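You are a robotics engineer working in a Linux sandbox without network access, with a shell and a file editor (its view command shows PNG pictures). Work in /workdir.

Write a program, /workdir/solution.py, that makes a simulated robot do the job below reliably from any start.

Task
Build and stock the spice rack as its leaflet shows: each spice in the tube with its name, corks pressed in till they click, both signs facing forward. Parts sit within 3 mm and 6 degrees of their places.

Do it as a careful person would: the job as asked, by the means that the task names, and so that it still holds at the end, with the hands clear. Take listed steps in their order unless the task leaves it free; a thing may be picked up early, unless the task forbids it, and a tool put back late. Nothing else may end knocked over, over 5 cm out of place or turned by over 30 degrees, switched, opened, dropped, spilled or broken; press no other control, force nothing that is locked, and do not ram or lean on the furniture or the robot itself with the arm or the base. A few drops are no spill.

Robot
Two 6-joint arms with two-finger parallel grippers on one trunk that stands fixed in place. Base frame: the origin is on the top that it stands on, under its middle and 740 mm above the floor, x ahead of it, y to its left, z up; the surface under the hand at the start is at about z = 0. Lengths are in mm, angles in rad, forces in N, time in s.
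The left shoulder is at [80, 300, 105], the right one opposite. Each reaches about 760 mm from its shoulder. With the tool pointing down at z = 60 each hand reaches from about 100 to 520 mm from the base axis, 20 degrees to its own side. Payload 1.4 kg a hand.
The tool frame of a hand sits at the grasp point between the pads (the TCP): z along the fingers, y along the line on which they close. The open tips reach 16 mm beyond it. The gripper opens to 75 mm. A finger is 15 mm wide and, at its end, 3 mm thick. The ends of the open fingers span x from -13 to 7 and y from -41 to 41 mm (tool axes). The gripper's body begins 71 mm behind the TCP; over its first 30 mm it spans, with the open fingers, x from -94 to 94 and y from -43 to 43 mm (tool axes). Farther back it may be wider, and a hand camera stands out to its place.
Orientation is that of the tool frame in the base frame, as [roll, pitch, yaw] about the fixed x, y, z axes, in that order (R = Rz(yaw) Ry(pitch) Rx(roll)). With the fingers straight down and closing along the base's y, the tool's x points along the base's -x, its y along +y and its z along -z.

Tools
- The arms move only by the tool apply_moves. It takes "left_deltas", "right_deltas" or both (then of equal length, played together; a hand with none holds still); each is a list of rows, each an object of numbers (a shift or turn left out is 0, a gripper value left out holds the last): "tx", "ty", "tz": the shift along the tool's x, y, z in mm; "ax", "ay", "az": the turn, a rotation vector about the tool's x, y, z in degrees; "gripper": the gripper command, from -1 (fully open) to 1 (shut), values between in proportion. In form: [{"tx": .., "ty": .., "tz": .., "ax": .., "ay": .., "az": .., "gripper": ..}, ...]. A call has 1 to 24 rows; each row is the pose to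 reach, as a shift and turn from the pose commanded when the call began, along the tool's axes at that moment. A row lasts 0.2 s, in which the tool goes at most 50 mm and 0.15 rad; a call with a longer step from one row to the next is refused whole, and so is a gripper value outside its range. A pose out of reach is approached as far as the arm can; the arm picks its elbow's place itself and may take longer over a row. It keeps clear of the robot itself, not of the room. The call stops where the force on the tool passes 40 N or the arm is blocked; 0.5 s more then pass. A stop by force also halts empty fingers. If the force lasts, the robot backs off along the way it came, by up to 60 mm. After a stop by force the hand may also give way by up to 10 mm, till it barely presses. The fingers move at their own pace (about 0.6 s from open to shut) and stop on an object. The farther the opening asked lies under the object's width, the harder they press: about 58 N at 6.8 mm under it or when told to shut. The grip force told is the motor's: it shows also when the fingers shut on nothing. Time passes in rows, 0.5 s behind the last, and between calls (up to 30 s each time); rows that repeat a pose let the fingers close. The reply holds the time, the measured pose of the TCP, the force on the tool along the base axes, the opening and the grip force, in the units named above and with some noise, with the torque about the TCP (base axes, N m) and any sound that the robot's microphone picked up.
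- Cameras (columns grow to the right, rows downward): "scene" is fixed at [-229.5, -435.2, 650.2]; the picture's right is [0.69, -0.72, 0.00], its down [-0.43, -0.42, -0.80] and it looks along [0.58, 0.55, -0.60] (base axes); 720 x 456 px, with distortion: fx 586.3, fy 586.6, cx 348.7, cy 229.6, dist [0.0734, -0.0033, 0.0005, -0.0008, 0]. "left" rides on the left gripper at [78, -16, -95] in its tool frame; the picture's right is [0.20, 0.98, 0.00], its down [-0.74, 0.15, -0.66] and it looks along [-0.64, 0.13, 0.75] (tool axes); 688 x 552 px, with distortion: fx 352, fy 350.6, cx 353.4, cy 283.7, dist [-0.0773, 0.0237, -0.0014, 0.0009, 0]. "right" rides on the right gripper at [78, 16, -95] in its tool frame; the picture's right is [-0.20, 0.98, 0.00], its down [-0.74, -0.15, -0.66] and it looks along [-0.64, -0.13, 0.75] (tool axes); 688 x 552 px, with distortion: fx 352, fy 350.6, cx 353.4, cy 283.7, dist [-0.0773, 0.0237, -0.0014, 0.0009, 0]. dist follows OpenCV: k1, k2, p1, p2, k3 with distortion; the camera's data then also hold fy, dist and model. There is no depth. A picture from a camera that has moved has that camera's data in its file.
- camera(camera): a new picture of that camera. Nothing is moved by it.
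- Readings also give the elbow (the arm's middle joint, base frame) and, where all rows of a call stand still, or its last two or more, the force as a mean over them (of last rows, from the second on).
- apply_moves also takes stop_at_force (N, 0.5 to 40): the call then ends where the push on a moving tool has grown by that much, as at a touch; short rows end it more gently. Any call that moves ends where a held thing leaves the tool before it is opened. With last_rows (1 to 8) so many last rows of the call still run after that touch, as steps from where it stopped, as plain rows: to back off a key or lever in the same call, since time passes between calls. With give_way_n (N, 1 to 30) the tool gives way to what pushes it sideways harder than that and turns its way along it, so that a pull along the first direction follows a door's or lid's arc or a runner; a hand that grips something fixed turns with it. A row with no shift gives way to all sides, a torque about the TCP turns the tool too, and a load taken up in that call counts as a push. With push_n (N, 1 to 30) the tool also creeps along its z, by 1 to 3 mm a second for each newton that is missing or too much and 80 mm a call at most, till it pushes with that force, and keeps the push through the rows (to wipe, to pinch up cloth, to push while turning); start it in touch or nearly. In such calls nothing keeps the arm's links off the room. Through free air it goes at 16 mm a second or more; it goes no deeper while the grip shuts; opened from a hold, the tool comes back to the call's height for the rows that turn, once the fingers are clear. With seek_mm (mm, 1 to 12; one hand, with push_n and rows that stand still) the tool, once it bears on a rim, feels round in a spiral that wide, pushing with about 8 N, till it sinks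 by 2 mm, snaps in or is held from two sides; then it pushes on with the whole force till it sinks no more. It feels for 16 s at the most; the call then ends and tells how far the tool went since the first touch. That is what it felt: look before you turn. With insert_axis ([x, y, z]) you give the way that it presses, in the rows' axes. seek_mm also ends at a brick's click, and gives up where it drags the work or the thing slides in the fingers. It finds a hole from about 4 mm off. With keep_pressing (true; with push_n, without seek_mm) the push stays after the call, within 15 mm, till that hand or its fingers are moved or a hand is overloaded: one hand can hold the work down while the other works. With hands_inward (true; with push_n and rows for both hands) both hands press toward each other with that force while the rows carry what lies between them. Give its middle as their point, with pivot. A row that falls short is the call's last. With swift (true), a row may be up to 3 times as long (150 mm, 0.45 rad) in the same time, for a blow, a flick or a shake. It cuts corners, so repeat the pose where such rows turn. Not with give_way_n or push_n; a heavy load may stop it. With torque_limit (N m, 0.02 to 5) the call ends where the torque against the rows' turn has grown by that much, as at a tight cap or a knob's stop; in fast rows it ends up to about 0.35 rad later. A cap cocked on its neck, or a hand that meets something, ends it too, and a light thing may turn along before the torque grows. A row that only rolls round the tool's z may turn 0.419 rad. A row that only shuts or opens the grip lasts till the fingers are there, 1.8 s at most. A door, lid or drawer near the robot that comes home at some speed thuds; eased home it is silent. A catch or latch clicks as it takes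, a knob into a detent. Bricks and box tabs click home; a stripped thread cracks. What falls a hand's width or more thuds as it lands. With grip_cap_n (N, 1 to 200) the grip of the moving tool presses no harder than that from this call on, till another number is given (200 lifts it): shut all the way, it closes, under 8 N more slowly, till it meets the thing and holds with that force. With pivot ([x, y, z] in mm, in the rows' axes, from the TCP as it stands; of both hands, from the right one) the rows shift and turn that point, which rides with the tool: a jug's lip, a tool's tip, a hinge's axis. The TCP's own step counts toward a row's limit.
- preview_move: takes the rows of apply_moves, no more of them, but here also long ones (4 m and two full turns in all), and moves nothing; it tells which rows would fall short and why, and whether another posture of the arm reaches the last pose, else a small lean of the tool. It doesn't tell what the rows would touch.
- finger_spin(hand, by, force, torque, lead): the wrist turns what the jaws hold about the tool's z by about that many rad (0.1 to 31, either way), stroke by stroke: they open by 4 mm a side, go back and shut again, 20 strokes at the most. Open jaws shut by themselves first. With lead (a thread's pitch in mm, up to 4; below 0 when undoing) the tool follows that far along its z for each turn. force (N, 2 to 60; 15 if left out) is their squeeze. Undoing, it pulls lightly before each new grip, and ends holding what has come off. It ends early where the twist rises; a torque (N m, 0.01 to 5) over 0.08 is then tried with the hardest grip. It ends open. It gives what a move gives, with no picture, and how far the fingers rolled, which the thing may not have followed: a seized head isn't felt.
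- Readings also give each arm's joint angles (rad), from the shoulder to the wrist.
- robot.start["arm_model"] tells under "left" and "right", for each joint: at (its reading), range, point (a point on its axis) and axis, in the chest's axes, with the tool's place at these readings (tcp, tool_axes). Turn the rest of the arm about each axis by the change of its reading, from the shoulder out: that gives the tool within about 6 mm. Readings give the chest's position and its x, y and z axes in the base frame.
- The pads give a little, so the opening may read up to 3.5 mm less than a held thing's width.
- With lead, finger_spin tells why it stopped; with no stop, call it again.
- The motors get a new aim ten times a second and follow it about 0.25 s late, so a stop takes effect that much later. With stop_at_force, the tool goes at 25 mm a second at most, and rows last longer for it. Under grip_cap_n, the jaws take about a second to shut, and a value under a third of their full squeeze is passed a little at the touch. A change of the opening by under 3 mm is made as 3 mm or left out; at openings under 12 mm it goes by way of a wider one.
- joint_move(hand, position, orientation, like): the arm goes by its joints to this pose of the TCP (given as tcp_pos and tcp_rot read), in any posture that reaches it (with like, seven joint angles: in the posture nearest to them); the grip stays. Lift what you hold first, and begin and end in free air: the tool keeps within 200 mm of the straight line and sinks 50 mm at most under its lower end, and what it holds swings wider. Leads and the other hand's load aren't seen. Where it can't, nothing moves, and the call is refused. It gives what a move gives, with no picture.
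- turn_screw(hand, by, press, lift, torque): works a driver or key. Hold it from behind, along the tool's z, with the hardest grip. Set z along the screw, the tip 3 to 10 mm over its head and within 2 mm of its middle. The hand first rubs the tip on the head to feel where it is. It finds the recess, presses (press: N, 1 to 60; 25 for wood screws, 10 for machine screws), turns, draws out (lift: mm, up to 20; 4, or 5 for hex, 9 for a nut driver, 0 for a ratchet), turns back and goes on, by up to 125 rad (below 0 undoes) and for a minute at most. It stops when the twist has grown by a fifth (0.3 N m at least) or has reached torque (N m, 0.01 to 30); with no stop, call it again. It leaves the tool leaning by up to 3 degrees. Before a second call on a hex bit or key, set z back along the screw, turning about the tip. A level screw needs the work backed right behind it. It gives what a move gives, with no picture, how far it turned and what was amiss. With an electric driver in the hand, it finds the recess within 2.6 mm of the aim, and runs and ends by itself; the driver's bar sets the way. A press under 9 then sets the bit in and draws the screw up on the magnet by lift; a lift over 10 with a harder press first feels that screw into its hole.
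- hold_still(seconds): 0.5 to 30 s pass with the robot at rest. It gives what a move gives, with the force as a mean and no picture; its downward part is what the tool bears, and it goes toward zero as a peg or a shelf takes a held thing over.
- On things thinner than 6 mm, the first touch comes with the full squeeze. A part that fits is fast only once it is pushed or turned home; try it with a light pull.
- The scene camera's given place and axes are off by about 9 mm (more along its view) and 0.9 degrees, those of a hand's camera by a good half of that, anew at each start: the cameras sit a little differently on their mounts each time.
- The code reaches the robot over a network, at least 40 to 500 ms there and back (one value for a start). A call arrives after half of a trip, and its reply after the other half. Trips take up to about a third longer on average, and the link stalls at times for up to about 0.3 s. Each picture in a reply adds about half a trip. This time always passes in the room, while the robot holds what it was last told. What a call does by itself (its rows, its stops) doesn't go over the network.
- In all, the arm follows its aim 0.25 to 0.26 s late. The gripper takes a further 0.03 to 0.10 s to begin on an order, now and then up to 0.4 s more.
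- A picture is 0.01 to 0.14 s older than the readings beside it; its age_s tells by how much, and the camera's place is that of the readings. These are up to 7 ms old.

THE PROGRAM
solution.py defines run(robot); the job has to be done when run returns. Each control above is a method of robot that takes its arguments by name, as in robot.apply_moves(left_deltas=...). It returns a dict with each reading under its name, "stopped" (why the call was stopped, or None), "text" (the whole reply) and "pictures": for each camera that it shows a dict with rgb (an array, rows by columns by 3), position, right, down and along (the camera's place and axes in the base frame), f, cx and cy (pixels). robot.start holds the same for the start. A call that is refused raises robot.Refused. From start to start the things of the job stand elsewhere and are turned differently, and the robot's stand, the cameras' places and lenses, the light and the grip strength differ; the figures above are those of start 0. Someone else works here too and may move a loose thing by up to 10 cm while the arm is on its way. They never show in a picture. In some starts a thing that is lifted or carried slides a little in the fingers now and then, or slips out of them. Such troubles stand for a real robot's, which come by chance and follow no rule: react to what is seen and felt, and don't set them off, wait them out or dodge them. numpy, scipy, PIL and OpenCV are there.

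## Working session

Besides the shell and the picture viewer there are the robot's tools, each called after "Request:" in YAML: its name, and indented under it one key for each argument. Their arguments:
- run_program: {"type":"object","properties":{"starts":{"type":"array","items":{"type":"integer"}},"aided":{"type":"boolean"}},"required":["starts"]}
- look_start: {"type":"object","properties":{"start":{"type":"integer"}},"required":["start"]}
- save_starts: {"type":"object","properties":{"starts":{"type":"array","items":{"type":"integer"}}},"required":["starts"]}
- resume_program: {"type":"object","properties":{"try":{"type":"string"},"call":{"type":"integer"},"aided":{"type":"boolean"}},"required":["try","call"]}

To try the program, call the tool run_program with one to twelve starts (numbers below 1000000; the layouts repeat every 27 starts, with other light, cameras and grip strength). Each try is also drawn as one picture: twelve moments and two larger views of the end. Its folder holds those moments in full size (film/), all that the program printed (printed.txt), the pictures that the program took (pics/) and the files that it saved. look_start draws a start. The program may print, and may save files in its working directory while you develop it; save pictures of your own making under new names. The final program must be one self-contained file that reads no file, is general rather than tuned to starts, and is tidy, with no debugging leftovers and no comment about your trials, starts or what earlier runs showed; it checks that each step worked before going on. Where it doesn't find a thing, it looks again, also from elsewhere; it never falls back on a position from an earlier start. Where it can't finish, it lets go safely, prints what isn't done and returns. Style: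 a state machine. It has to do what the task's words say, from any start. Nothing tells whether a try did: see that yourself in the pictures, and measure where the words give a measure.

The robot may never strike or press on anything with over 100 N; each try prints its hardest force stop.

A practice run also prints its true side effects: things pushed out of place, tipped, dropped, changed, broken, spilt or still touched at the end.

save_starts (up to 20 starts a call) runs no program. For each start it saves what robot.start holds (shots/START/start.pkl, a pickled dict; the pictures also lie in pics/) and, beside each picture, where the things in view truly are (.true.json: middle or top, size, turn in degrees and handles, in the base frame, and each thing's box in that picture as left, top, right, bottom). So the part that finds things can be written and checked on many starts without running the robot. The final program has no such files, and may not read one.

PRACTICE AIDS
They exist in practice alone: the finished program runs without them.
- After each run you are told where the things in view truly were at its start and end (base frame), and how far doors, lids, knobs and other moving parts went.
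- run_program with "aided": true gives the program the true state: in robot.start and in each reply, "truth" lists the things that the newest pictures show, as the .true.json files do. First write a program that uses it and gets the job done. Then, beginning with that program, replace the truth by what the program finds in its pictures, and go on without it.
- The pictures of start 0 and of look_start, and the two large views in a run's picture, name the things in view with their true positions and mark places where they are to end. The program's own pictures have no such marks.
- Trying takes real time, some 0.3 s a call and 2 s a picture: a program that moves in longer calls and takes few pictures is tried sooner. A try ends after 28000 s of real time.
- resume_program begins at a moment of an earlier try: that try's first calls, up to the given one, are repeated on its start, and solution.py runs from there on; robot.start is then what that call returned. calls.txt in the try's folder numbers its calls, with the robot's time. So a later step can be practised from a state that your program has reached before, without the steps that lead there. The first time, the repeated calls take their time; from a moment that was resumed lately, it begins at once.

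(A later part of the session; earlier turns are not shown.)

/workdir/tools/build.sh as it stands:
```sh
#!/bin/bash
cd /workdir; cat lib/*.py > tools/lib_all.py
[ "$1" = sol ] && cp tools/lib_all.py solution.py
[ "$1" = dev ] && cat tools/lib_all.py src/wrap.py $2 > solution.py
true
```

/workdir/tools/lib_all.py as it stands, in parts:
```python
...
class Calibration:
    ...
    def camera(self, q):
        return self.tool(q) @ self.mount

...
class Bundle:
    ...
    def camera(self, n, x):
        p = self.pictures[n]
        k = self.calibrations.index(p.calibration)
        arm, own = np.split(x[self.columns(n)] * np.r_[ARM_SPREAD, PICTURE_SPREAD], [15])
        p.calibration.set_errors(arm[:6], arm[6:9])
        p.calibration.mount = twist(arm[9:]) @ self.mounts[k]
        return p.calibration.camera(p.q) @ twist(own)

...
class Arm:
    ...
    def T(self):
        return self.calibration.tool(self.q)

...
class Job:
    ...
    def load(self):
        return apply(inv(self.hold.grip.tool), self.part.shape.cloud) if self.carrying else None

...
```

```bash
cd /workdir; V=1 python tools/sp2.py 028 030 031 2>&1 | cut -c1-200; ls shots/0 shots/0/pics | head -20
```

```text
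028_start100 | c 1,-1/0 1,-1/1 2,-4/0 | v -1,-1/1 1,-2/1 1,1/0 | l -2,-2/1 -2,-1/1 -4,1/0
028_start102 | c -1,-1/0 0,0/0 -0,1/0 | v -1,0/1 -1,1/1 -1,1/0 | l -3,-3/1 -3,0/1 -3,0/0
028_start103 | c -2,-1/0 1,0/0 1,0/0 | v -3,-1/1 -0,1/1 4,4/0 | l -3,-2/0 -3,0/1 -3,-1/0
028_start105 | c -1,-0/0 -1,1/0 -1,2/0 | v -1,0/1 1,1/1 1,1/0 | l -2,0/1 -3,1/1 -2,1/0
028_start106 | c -1,-0/0 1,-1/0 1,-1/0 | v -2,-1/1 0,0/1 -1,1/0 | l -3,-2/1 -2,-0/1 -2,0/0
028_start112 | c -1,-1/1 -1,-0/0 -1,-0/0 | v 1,-1/1 1,-1/1 1,1/0 | l -2,-2/0 -2,-0/1 -1,-3/0
028_start117 | c -2,0/0 -1,0/0 -2,0/0 | v -0,1/0 -2,1/0 -2,1/0 | l -2,0/1 -3,-0/1 -3,-0/0
028_start124 | c -1,-2/0 -0,-1/0 -0,-1/0 | v -2,-2/0 -1,-2/0 -0,-1/0 | l -3,-3/0 -2,-2/0 -3,-2/0
028_start84 | c 0,1/0 0,1/0 1,0/0 | v -1,0/1 -1,-1/1 -2,-1/0 | l -3,-1/1 -1,0/1 -1,1/0
028_start94 | c -1,-2/0 -1,-0/0 1,2/0 | v -3,-1/1 -2,-0/1 0,0/0 | l -2,-2/1 -2,1/1 -2,1/0
028_start95 | c -1,-1/0 -0,-2/0 -0,-1/0 | v -2,-1/1 -2,-1/1 -2,-1/0 | l -3,-2/0 -2,-2/0 -2,-2/0
028_start98 | c -0,-1/0 1,1/1 2,-0/0 | v 1,-0/1 3,-1/1 3,-1/0 | l -2,-2/1 0,-3/1 0,-3/0
030_start125 | c -1,-1/0 0,1/1 -0,0/0 | v -3,1/1 -2,1/2 -0,2/0 | l -2,-1/1 -2,-1/1 -2,-1/0
030_start127 | c -1,0/1 -2,0/1 -2,1/0 | v -1,-0/0 -1,-1/0 -1,-0/0 | l -3,1/1 -3,1/1 -3,1/0
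030_start128 | c -2,0/0 -1,-1/0 -1,-1/0 | v -2,-1/0 -2,-2/1 -2,-3/0 | l -3,-2/0 -2,-2/0 -2,-2/0
030_start130 | c -1,-2/0 -1,-1/0 -1,-1/0 | v -2,-2/1 -0,-1/1 -0,-1/0 | l -3,0/0 -2,-2/1 -3,-2/0
030_start132 | c -0,-2/1 0,-1/0 0,-1/0 | v -2,-3/1 -2,-1/1 -2,-1/0 | l -2,0/1 -2,1/1 -2,0/0
030_start134 | c 0,-2/1 1,0/1 1,1/0 | v -0,-1/1 1,-1/1 1,-1/0 | l -2,0/1 -1,1/1 -0,1/0
030_start135 | c 0,-2/1 3,-1/1 3,-1/0 | v -0,2/1 2,-1/1 2,-1/0 | l -3,-2/1 -1,-0/1 -1,-0/0
030_start136 | c -0,-1/0 1,0/0 1,0/0 | v -3,-1/0 -2,0/0 -2,0/0 | l -2,-1/0 -0,1/0 -0,1/0
030_start138 | c -1,1/1 -0,-0/1 -0,-0/0 | v -1,-1/1 -0,-1/0 -0,-1/0 | l -4,-1/1 -3,-1/0 -3,-1/0
030_start141 | c -4,-0/1 -1,1/0 -1,1/0 | v -1,0/0 0,0/1 0,0/0 | l -4,-1/0 -2,-0/0 -2,-0/0
030_start148 | c -1,-2/1 -1,1/0 -2,0/0 | v 0,-2/0 -1,-1/0 -1,-1/0 | l -2,-2/1 -1,1/1 -1,1/0
030_start149 | c -2,0/0 0,1/0 -1,1/0 | v -3,-1/0 -1,-1/0 -1,-1/0 | l -3,-2/0 -2,1/0 -2,1/0
031_start137 | c -0,-1/0 -1,-1/0 -1,-1/0 | v -1,-0/1 -1,-1/1 0,-1/0 | l -4,-3/1 -4,-0/1 -4,-0/0
031_start139 | c 1,-0/1 1,1/0 2,2/0 | v -0,-1/1 -2,-0/0 -1,0/0 | l -2,-1/0 -2,1/1 -2,1/0
031_start140 | c -1,-1/1 1,-1/1 1,-1/0 | v -3,-0/0 -3,-0/0 -4,-1/0 | l -4,0/1 -2,-2/1 -2,-2/0
031_start142 | c -1,-1/0 -1,1/0 0,1/0 | v -1,-1/1 -1,-1/1 -0,-1/0 | l -3,-0/1 -0,-1/1 -1,-1/0
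031_start143 | c -0,-2/0 -1,-1/0 -1,0/0 | v -1,-2/1 -2,1/1 -2,-0/0 | l -2,-1/1 -4,-2/1 -4,-1/0
031_start145 | c -1,-1/0 -0,-2/1 -1,-2/0 | v -3,-1/1 -2,-1/0 -2,-1/0 | l -3,-2/0 -3,0/0 -3,0/1
031_start146 | c -1,0/0 0,0/0 0,0/0 | v 0,-1/0 -1,1/0 -1,1/0 | l -4,-2/0 -3,-1/1 -3,0/0
031_start147 | c -1,-2/0 -2,-1/1 -4,-0/0 | v -2,-0/1 -2,-1/1 -2,-3/0 | l -4,-1/1 -2,1/0 -2,1/0
031_start150 | c -1,-1/0 0,-1/0 0,-1/0 | v 0,-2/1 0,0/1 -1,1/0 | l -1,-2/1 -1,-1/1 -1,0/0
031_start153 | c -3,-0/0 -1,-1/0 -1,-1/0 | v -5,-1/1 -3,-0/0 -4,-1/0 | l -4,-1/2 -3,-1/2 -3,-1/0
031_start154 | c 0,-1/0 -0,-0/0 -0,-0/0 | v -1,-2/1 -2,-1/1 -2,-1/0 | l -3,-3/1 -2,1/1 -3,0/0
031_start181 | c -0,-0/0 -0,2/1 -0,2/0 | v -1,1/1 0,1/1 1,1/0 | l -3,-1/1 -3,0/1 -3,0/0
cinnamon 36 mean [ -0.8  -0.8 157.8   0.3  -0.1  -0.1  99.1   0.3  -0.2  -0.   54.    0. ] 
   sd [1.  0.8 0.9 0.4 1.  0.9 1.  0.5 1.3 1.2 0.  0. ] drop [-0.1  0.1] [0.7 0.8] >3: 0.08
vanilla 36 mean [ -1.4  -0.7 160.8   0.7  -0.8  -0.4  98.    0.7  -0.7  -0.3  56.    0. ] 
   sd [1.3 1.  1.2 0.4 1.3 0.9 1.  0.5 1.6 1.3 0.  0. ] drop [0.2 0.1] [0.9 0.9] >3: 0.14
lemongrass 36 mean [ -2.7  -1.1 161.5   0.7  -2.   -0.3  98.4   0.8  -2.2  -0.2  56.    0. ] 
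   sd [0.8 1.  1.  0.5 1.  1.  1.4 0.5 1.  1.2 0.  0.2] drop [-0.1  0. ] [0.7 0.7] >3: 0.28
shots/0:
pics
start.pkl

shots/0/pics:
000_left.json
000_left.png
000_left.true.json
000_right.json
000_right.png
000_right.true.json
000_scene.json
000_scene.png
000_scene.true.json
```

View /workdir/start0/pics/000_scene.png

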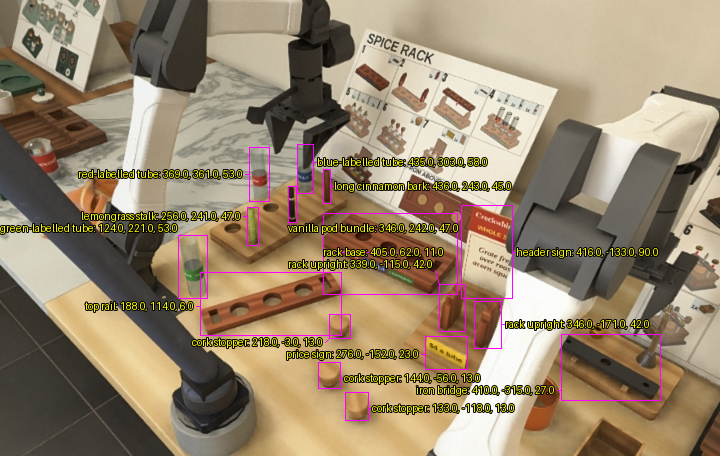

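```bash
cd /workdir; python - <<'E'
import json
d=json.load(open('/workdir/shots/0/pics/000_scene.true.json'))
d=d if isinstance(d,list) else list(d.values())[0] if len(d)==1 else d
print(type(d), list(d)[:5] if isinstance(d,dict) else '')
for t in (d if isinstance(d,list) else d.get('things',[])):
    if any(k in t['name'] for k in('cinn','lemon','red-','header')): print(t)
E
```

```text
<class 'dict'> ['time_s', 'things']
{'name': 'red-labelled tube', 'centre': [369.0, 361.0, 53.0], 'size': [28.0, 28.0, 105.0], 'yaw': 61.0, 'tilt': 0, 'foot_top_z': [0.0, 105.0], 'box': [249, 147, 269, 201]}
{'name': 'long cinnamon bark', 'centre': [436.0, 243.0, 45.0], 'size': [12.0, 12.0, 80.0], 'yaw': -89.0, 'tilt': 0, 'foot_top_z': [5.0, 85.0], 'box': [323, 169, 330, 203]}
{'name': 'lemongrass stalk', 'centre': [256.0, 241.0, 47.0], 'size': [12.0, 12.0, 84.0], 'yaw': -89.0, 'tilt': 0, 'foot_top_z': [5.0, 89.0], 'box': [247, 207, 258, 245]}
{'name': 'header sign', 'centre': [416.0, -133.0, 90.0], 'size': [100.0, 3.0, 170.0], 'yaw': -82.0, 'tilt': 1, 'foot_top_z': [5.0, 175.0], 'box': [461, 205, 512, 298]}
```

```bash
cd /workdir; sed -n '438,443p' runs/033_start208/calls.txt | cut -c1-220; cat > solution.py <<'E'
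def run(robot):
    g=lambda gap:1-2*gap/75
    r=robot.apply_moves(left_deltas=[{"gripper":g(24)}])
    robot.hold_still(seconds=1)
    p=robot.camera(camera="left")
    print(r['left_finger_gap'],[(t['centre'],t['tilt']) for t in p['truth'] if 'lemon' in t['name'] or 'green' in t['name']])
E
```

```text
438 1378.2 s apply_moves
439 1378.4 s camera
440 1380.0 s apply_moves
441 1382.3 s apply_moves
442 1382.5 s camera
443 1384.4 s preview_move
```

Request:
resume_program:
  try: "033_start208"
  call: 439
  aided: true

```text
start 208: the program ran to its end; ended at 1382 s after 3 calls; force stops 0; side effects: none; picture: runs/034_start208/film.png
truly, at the start (base frame, mm): rack base middle [387.0, 83.0, 11.0], turned 82.0 degrees; top rail middle [256.0, 76.0, 6.0], turned -87.0 degrees; rack upright middle [326.0, -95.0, 42.0], turned -96.0 degrees; rack upright middle [320.0, -151.0, 42.0], turned -96.0 degrees; red-labelled tube middle [351.0, 353.0, 53.0], turned -7.0 degrees; long cinnamon bark middle [427.0, 249.0, 45.0], turned -90.0 degrees; blue-labelled tube middle [118.0, 130.0, 53.0], turned 66.0 degrees; vanilla pod bundle middle [337.0, 249.0, 47.0], turned -90.0 degrees; green-labelled tube middle [179.0, 68.0, 53.0], turned 142.0 degrees; lemongrass stalk middle [247.0, 249.0, 47.0], turned -90.0 degrees; header sign middle [396.0, -131.0, 90.0], turned -96.0 degrees; price sign middle [256.0, -116.0, 23.0], turned -96.0 degrees; cork stopper middle [119.0, 56.0, 13.0], turned -20.0 degrees; cork stopper middle [152.0, -69.0, 13.0], turned -133.0 degrees; cork stopper middle [20.0, -95.0, 13.0], turned -89.0 degrees; iron bridge middle [410.0, -315.0, 27.0], turned -90.0 degrees
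truly, at the end (base frame, mm): rack base middle [341.0, 100.0, 11.0], turned -87.0 degrees; top rail middle [341.0, 99.0, 76.0], turned -87.0 degrees; rack upright middle [337.0, 190.0, 46.0], turned -87.0 degrees; rack upright middle [345.0, 10.0, 46.0], turned -87.0 degrees; red-labelled tube middle [339.0, 151.0, 63.0], turned -49.0 degrees; long cinnamon bark middle [340.0, 152.0, 54.0], turned -101.0 degrees; blue-labelled tube middle [341.0, 100.0, 63.0], turned 70.0 degrees; vanilla pod bundle middle [343.0, 100.0, 56.0], turned -130.0 degrees; green-labelled tube middle [343.0, 47.0, 63.0], turned 159.0 degrees; lemongrass stalk middle [344.0, 53.0, 56.0], turned -135.0 degrees; header sign middle [395.0, -131.0, 90.0], turned -96.0 degrees; price sign middle [256.0, -116.0, 23.0], turned -96.0 degrees; cork stopper middle [119.0, 56.0, 13.0], turned -20.0 degrees; cork stopper middle [152.0, -69.0, 13.0], turned -133.0 degrees; cork stopper middle [20.0, -95.0, 13.0], turned -89.0 degrees; card stand middle [328.0, -124.0, 20.0], turned -96.0 degrees
24.6 [([343.0, 47.0, 63.0], 0), ([344.0, 53.0, 56.0], 0)]
```

```bash
cd /workdir; cat > solution.py <<'E'
def run(robot):
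    g=lambda gap:1-2*gap/75
    r=robot.apply_moves(left_deltas=[{"gripper":g(13.5)}])
    robot.hold_still(seconds=1)
    p=robot.camera(camera="left")
    print(r['left_finger_gap'],[(t['centre'],t['tilt']) for t in p['truth'] if 'lemon' in t['name'] or 'green' in t['name']])
    r=robot.apply_moves(left_deltas=[{"gripper":g(24)}])
    robot.hold_still(seconds=1)
    p=robot.camera(camera="left")
    print(r['left_finger_gap'],[(t['centre'],t['tilt']) for t in p['truth'] if 'lemon' in t['name'] or 'green' in t['name']])
E
```

```text
(no output)
```

Request:
resume_program:
  try: "033_start208"
  call: 439
  aided: true

```text
start 208: the program ran to its end; ended at 1385 s after 6 calls; force stops 0; side effects: none; picture: runs/035_start208/film.png
truly, at the start (base frame, mm): rack base middle [387.0, 83.0, 11.0], turned 82.0 degrees; top rail middle [256.0, 76.0, 6.0], turned -87.0 degrees; rack upright middle [326.0, -95.0, 42.0], turned -96.0 degrees; rack upright middle [320.0, -151.0, 42.0], turned -96.0 degrees; red-labelled tube middle [351.0, 353.0, 53.0], turned -7.0 degrees; long cinnamon bark middle [427.0, 249.0, 45.0], turned -90.0 degrees; blue-labelled tube middle [118.0, 130.0, 53.0], turned 66.0 degrees; vanilla pod bundle middle [337.0, 249.0, 47.0], turned -90.0 degrees; green-labelled tube middle [179.0, 68.0, 53.0], turned 142.0 degrees; lemongrass stalk middle [247.0, 249.0, 47.0], turned -90.0 degrees; header sign middle [396.0, -131.0, 90.0], turned -96.0 degrees; price sign middle [256.0, -116.0, 23.0], turned -96.0 degrees; cork stopper middle [119.0, 56.0, 13.0], turned -20.0 degrees; cork stopper middle [152.0, -69.0, 13.0], turned -133.0 degrees; cork stopper middle [20.0, -95.0, 13.0], turned -89.0 degrees; iron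 bridge middle [410.0, -315.0, 27.0], turned -90.0 degrees
truly, at the end (base frame, mm): rack base middle [341.0, 100.0, 11.0], turned -87.0 degrees; top rail middle [341.0, 99.0, 76.0], turned -87.0 degrees; rack upright middle [337.0, 190.0, 46.0], turned -87.0 degrees; rack upright middle [345.0, 10.0, 46.0], turned -87.0 degrees; red-labelled tube middle [339.0, 151.0, 63.0], turned -49.0 degrees; long cinnamon bark middle [340.0, 152.0, 54.0], turned -101.0 degrees; blue-labelled tube middle [341.0, 100.0, 63.0], turned 70.0 degrees; vanilla pod bundle middle [343.0, 100.0, 56.0], turned -130.0 degrees; green-labelled tube middle [343.0, 47.0, 63.0], turned 159.0 degrees; lemongrass stalk middle [344.0, 53.0, 56.0], turned -138.0 degrees; header sign middle [395.0, -131.0, 90.0], turned -96.0 degrees; price sign middle [256.0, -116.0, 23.0], turned -96.0 degrees; cork stopper middle [119.0, 56.0, 13.0], turned -20.0 degrees; cork stopper middle [152.0, -69.0, 13.0], turned -133.0 degrees; cork stopper middle [20.0, -95.0, 13.0], turned -89.0 degrees; card stand middle [328.0, -124.0, 20.0], turned -96.0 degrees
13.5 [([343.0, 47.0, 63.0], 0), ([344.0, 53.0, 56.0], 0)]
24.6 [([343.0, 47.0, 63.0], 0), ([344.0, 53.0, 56.0], 0)]
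```

```bash
cd /workdir; cat > solution.py <<'E'
import numpy as np
from scipy.spatial.transform import Rotation
def run(robot):
    g=lambda gap:1-2*gap/75
    def say(r):
        p=robot.camera(camera="left")
        print(r['left_tcp_pos'],[(t['centre'],t['tilt']) for t in p['truth'] if 'lemon' in t['name'] or 'green' in t['name']])
    r=robot.hold_still(seconds=.5);say(r)
    R=Rotation.from_euler('xyz',r['left_tcp_rot']).as_matrix()
    d=R.T@[0,0,-4.5]
    r=robot.apply_moves(left_deltas=[dict(tx=d[0]*k/4,ty=d[1]*k/4,tz=d[2]*k/4) for k in (1,2,3,4,4,4)]);say(r)
    r=robot.apply_moves(left_deltas=[{"gripper":g(24)}])
    robot.hold_still(seconds=1);say(r)
E
```

```text
(no output)
```

Request:
resume_program:
  try: "033_start208"
  call: 439
  aided: true

```text
start 208: the program ran to its end; ended at 1386 s after 7 calls; force stops 0; side effects: none; picture: runs/036_start208/film.png
truly, at the start (base frame, mm): rack base middle [387.0, 83.0, 11.0], turned 82.0 degrees; top rail middle [256.0, 76.0, 6.0], turned -87.0 degrees; rack upright middle [326.0, -95.0, 42.0], turned -96.0 degrees; rack upright middle [320.0, -151.0, 42.0], turned -96.0 degrees; red-labelled tube middle [351.0, 353.0, 53.0], turned -7.0 degrees; long cinnamon bark middle [427.0, 249.0, 45.0], turned -90.0 degrees; blue-labelled tube middle [118.0, 130.0, 53.0], turned 66.0 degrees; vanilla pod bundle middle [337.0, 249.0, 47.0], turned -90.0 degrees; green-labelled tube middle [179.0, 68.0, 53.0], turned 142.0 degrees; lemongrass stalk middle [247.0, 249.0, 47.0], turned -90.0 degrees; header sign middle [396.0, -131.0, 90.0], turned -96.0 degrees; price sign middle [256.0, -116.0, 23.0], turned -96.0 degrees; cork stopper middle [119.0, 56.0, 13.0], turned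 -20.0 degrees; cork stopper middle [152.0, -69.0, 13.0], turned -133.0 degrees; cork stopper middle [20.0, -95.0, 13.0], turned -89.0 degrees; iron bridge middle [410.0, -315.0, 27.0], turned -90.0 degrees
truly, at the end (base frame, mm): rack base middle [341.0, 100.0, 11.0], turned -87.0 degrees; top rail middle [341.0, 99.0, 76.0], turned -87.0 degrees; rack upright middle [337.0, 190.0, 46.0], turned -87.0 degrees; rack upright middle [345.0, 10.0, 46.0], turned -87.0 degrees; red-labelled tube middle [339.0, 151.0, 63.0], turned -49.0 degrees; long cinnamon bark middle [340.0, 152.0, 54.0], turned -101.0 degrees; blue-labelled tube middle [341.0, 100.0, 63.0], turned 70.0 degrees; vanilla pod bundle middle [343.0, 100.0, 56.0], turned -130.0 degrees; green-labelled tube middle [343.0, 47.0, 63.0], turned 159.0 degrees; lemongrass stalk middle [343.0, 47.0, 56.0], turned -146.0 degrees; header sign middle [395.0, -131.0, 90.0], turned -96.0 degrees; price sign middle [256.0, -116.0, 23.0], turned -96.0 degrees; cork stopper middle [119.0, 56.0, 13.0], turned -20.0 degrees; cork stopper middle [152.0, -69.0, 13.0], turned -133.0 degrees; cork stopper middle [20.0, -95.0, 13.0], turned -89.0 degrees; card stand middle [328.0, -124.0, 20.0], turned -96.0 degrees
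[341.7, 43.3, 139.6] [([343.0, 47.0, 63.0], 0), ([343.0, 48.0, 98.0], 1)]
[341.9, 43.2, 136.6] [([343.0, 47.0, 63.0], 0), ([343.0, 47.0, 95.0], 1)]
[341.9, 43.3, 136.5] [([343.0, 47.0, 63.0], 0), ([343.0, 47.0, 56.0], 0)]
```

```bash
cd /workdir; tools/build.sh sol; head -50 solution.py; python -c "import ast;ast.parse(open('solution.py').read())"; grep -n -E "open\(|pickle|import " solution.py
```

```text
"""Builds and stocks the spice rack, following the steps of its leaflet.

The arms first calibrate themselves from their own pictures. The parts are then found by colour and
by fitting their edges, and a state machine takes each of them through planning, picking, carrying,
fitting and checking. Lengths are in mm and angles in rad; a pose is a 4 x 4 matrix.
"""

import contextlib
import copy
import functools
import heapq
import itertools
import math
from collections import Counter
from dataclasses import dataclass, replace
from enum import Enum, auto

import cv2
import numpy as np
from scipy import ndimage
from scipy.spatial import ConvexHull, cKDTree
from scipy.spatial.transform import Rotation

# ---------------------------------------------------------------------------------------------
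# Geometry
# ---------------------------------------------------------------------------------------------

DEG = math.pi / 180
X, Y, Z = np.eye(3)
ORIGIN = np.zeros(3)


def rot_x(a):
    c, s = math.cos(a), math.sin(a)
    return np.array([[1, 0, 0], [0, c, -s], [0, s, c]])


def rot_y(a):
    c, s = math.cos(a), math.sin(a)
    return np.array([[c, 0, s], [0, 1, 0], [-s, 0, c]])


def rot_z(a):
    c, s = math.cos(a), math.sin(a)
    return np.array([[c, -s, 0], [s, c, 0], [0, 0, 1]])


def turn(vector):
    return cv2.Rodrigues(np.array(vector, float))[0]

8:import contextlib
9:import copy
10:import functools
11:import heapq
12:import itertools
13:import math
14:from collections import Counter
15:from dataclasses import dataclass, replace
16:from enum import Enum, auto
18:import cv2
19:import numpy as np
20:from scipy import ndimage
21:from scipy.spatial import ConvexHull, cKDTree
22:from scipy.spatial.transform import Rotation
```

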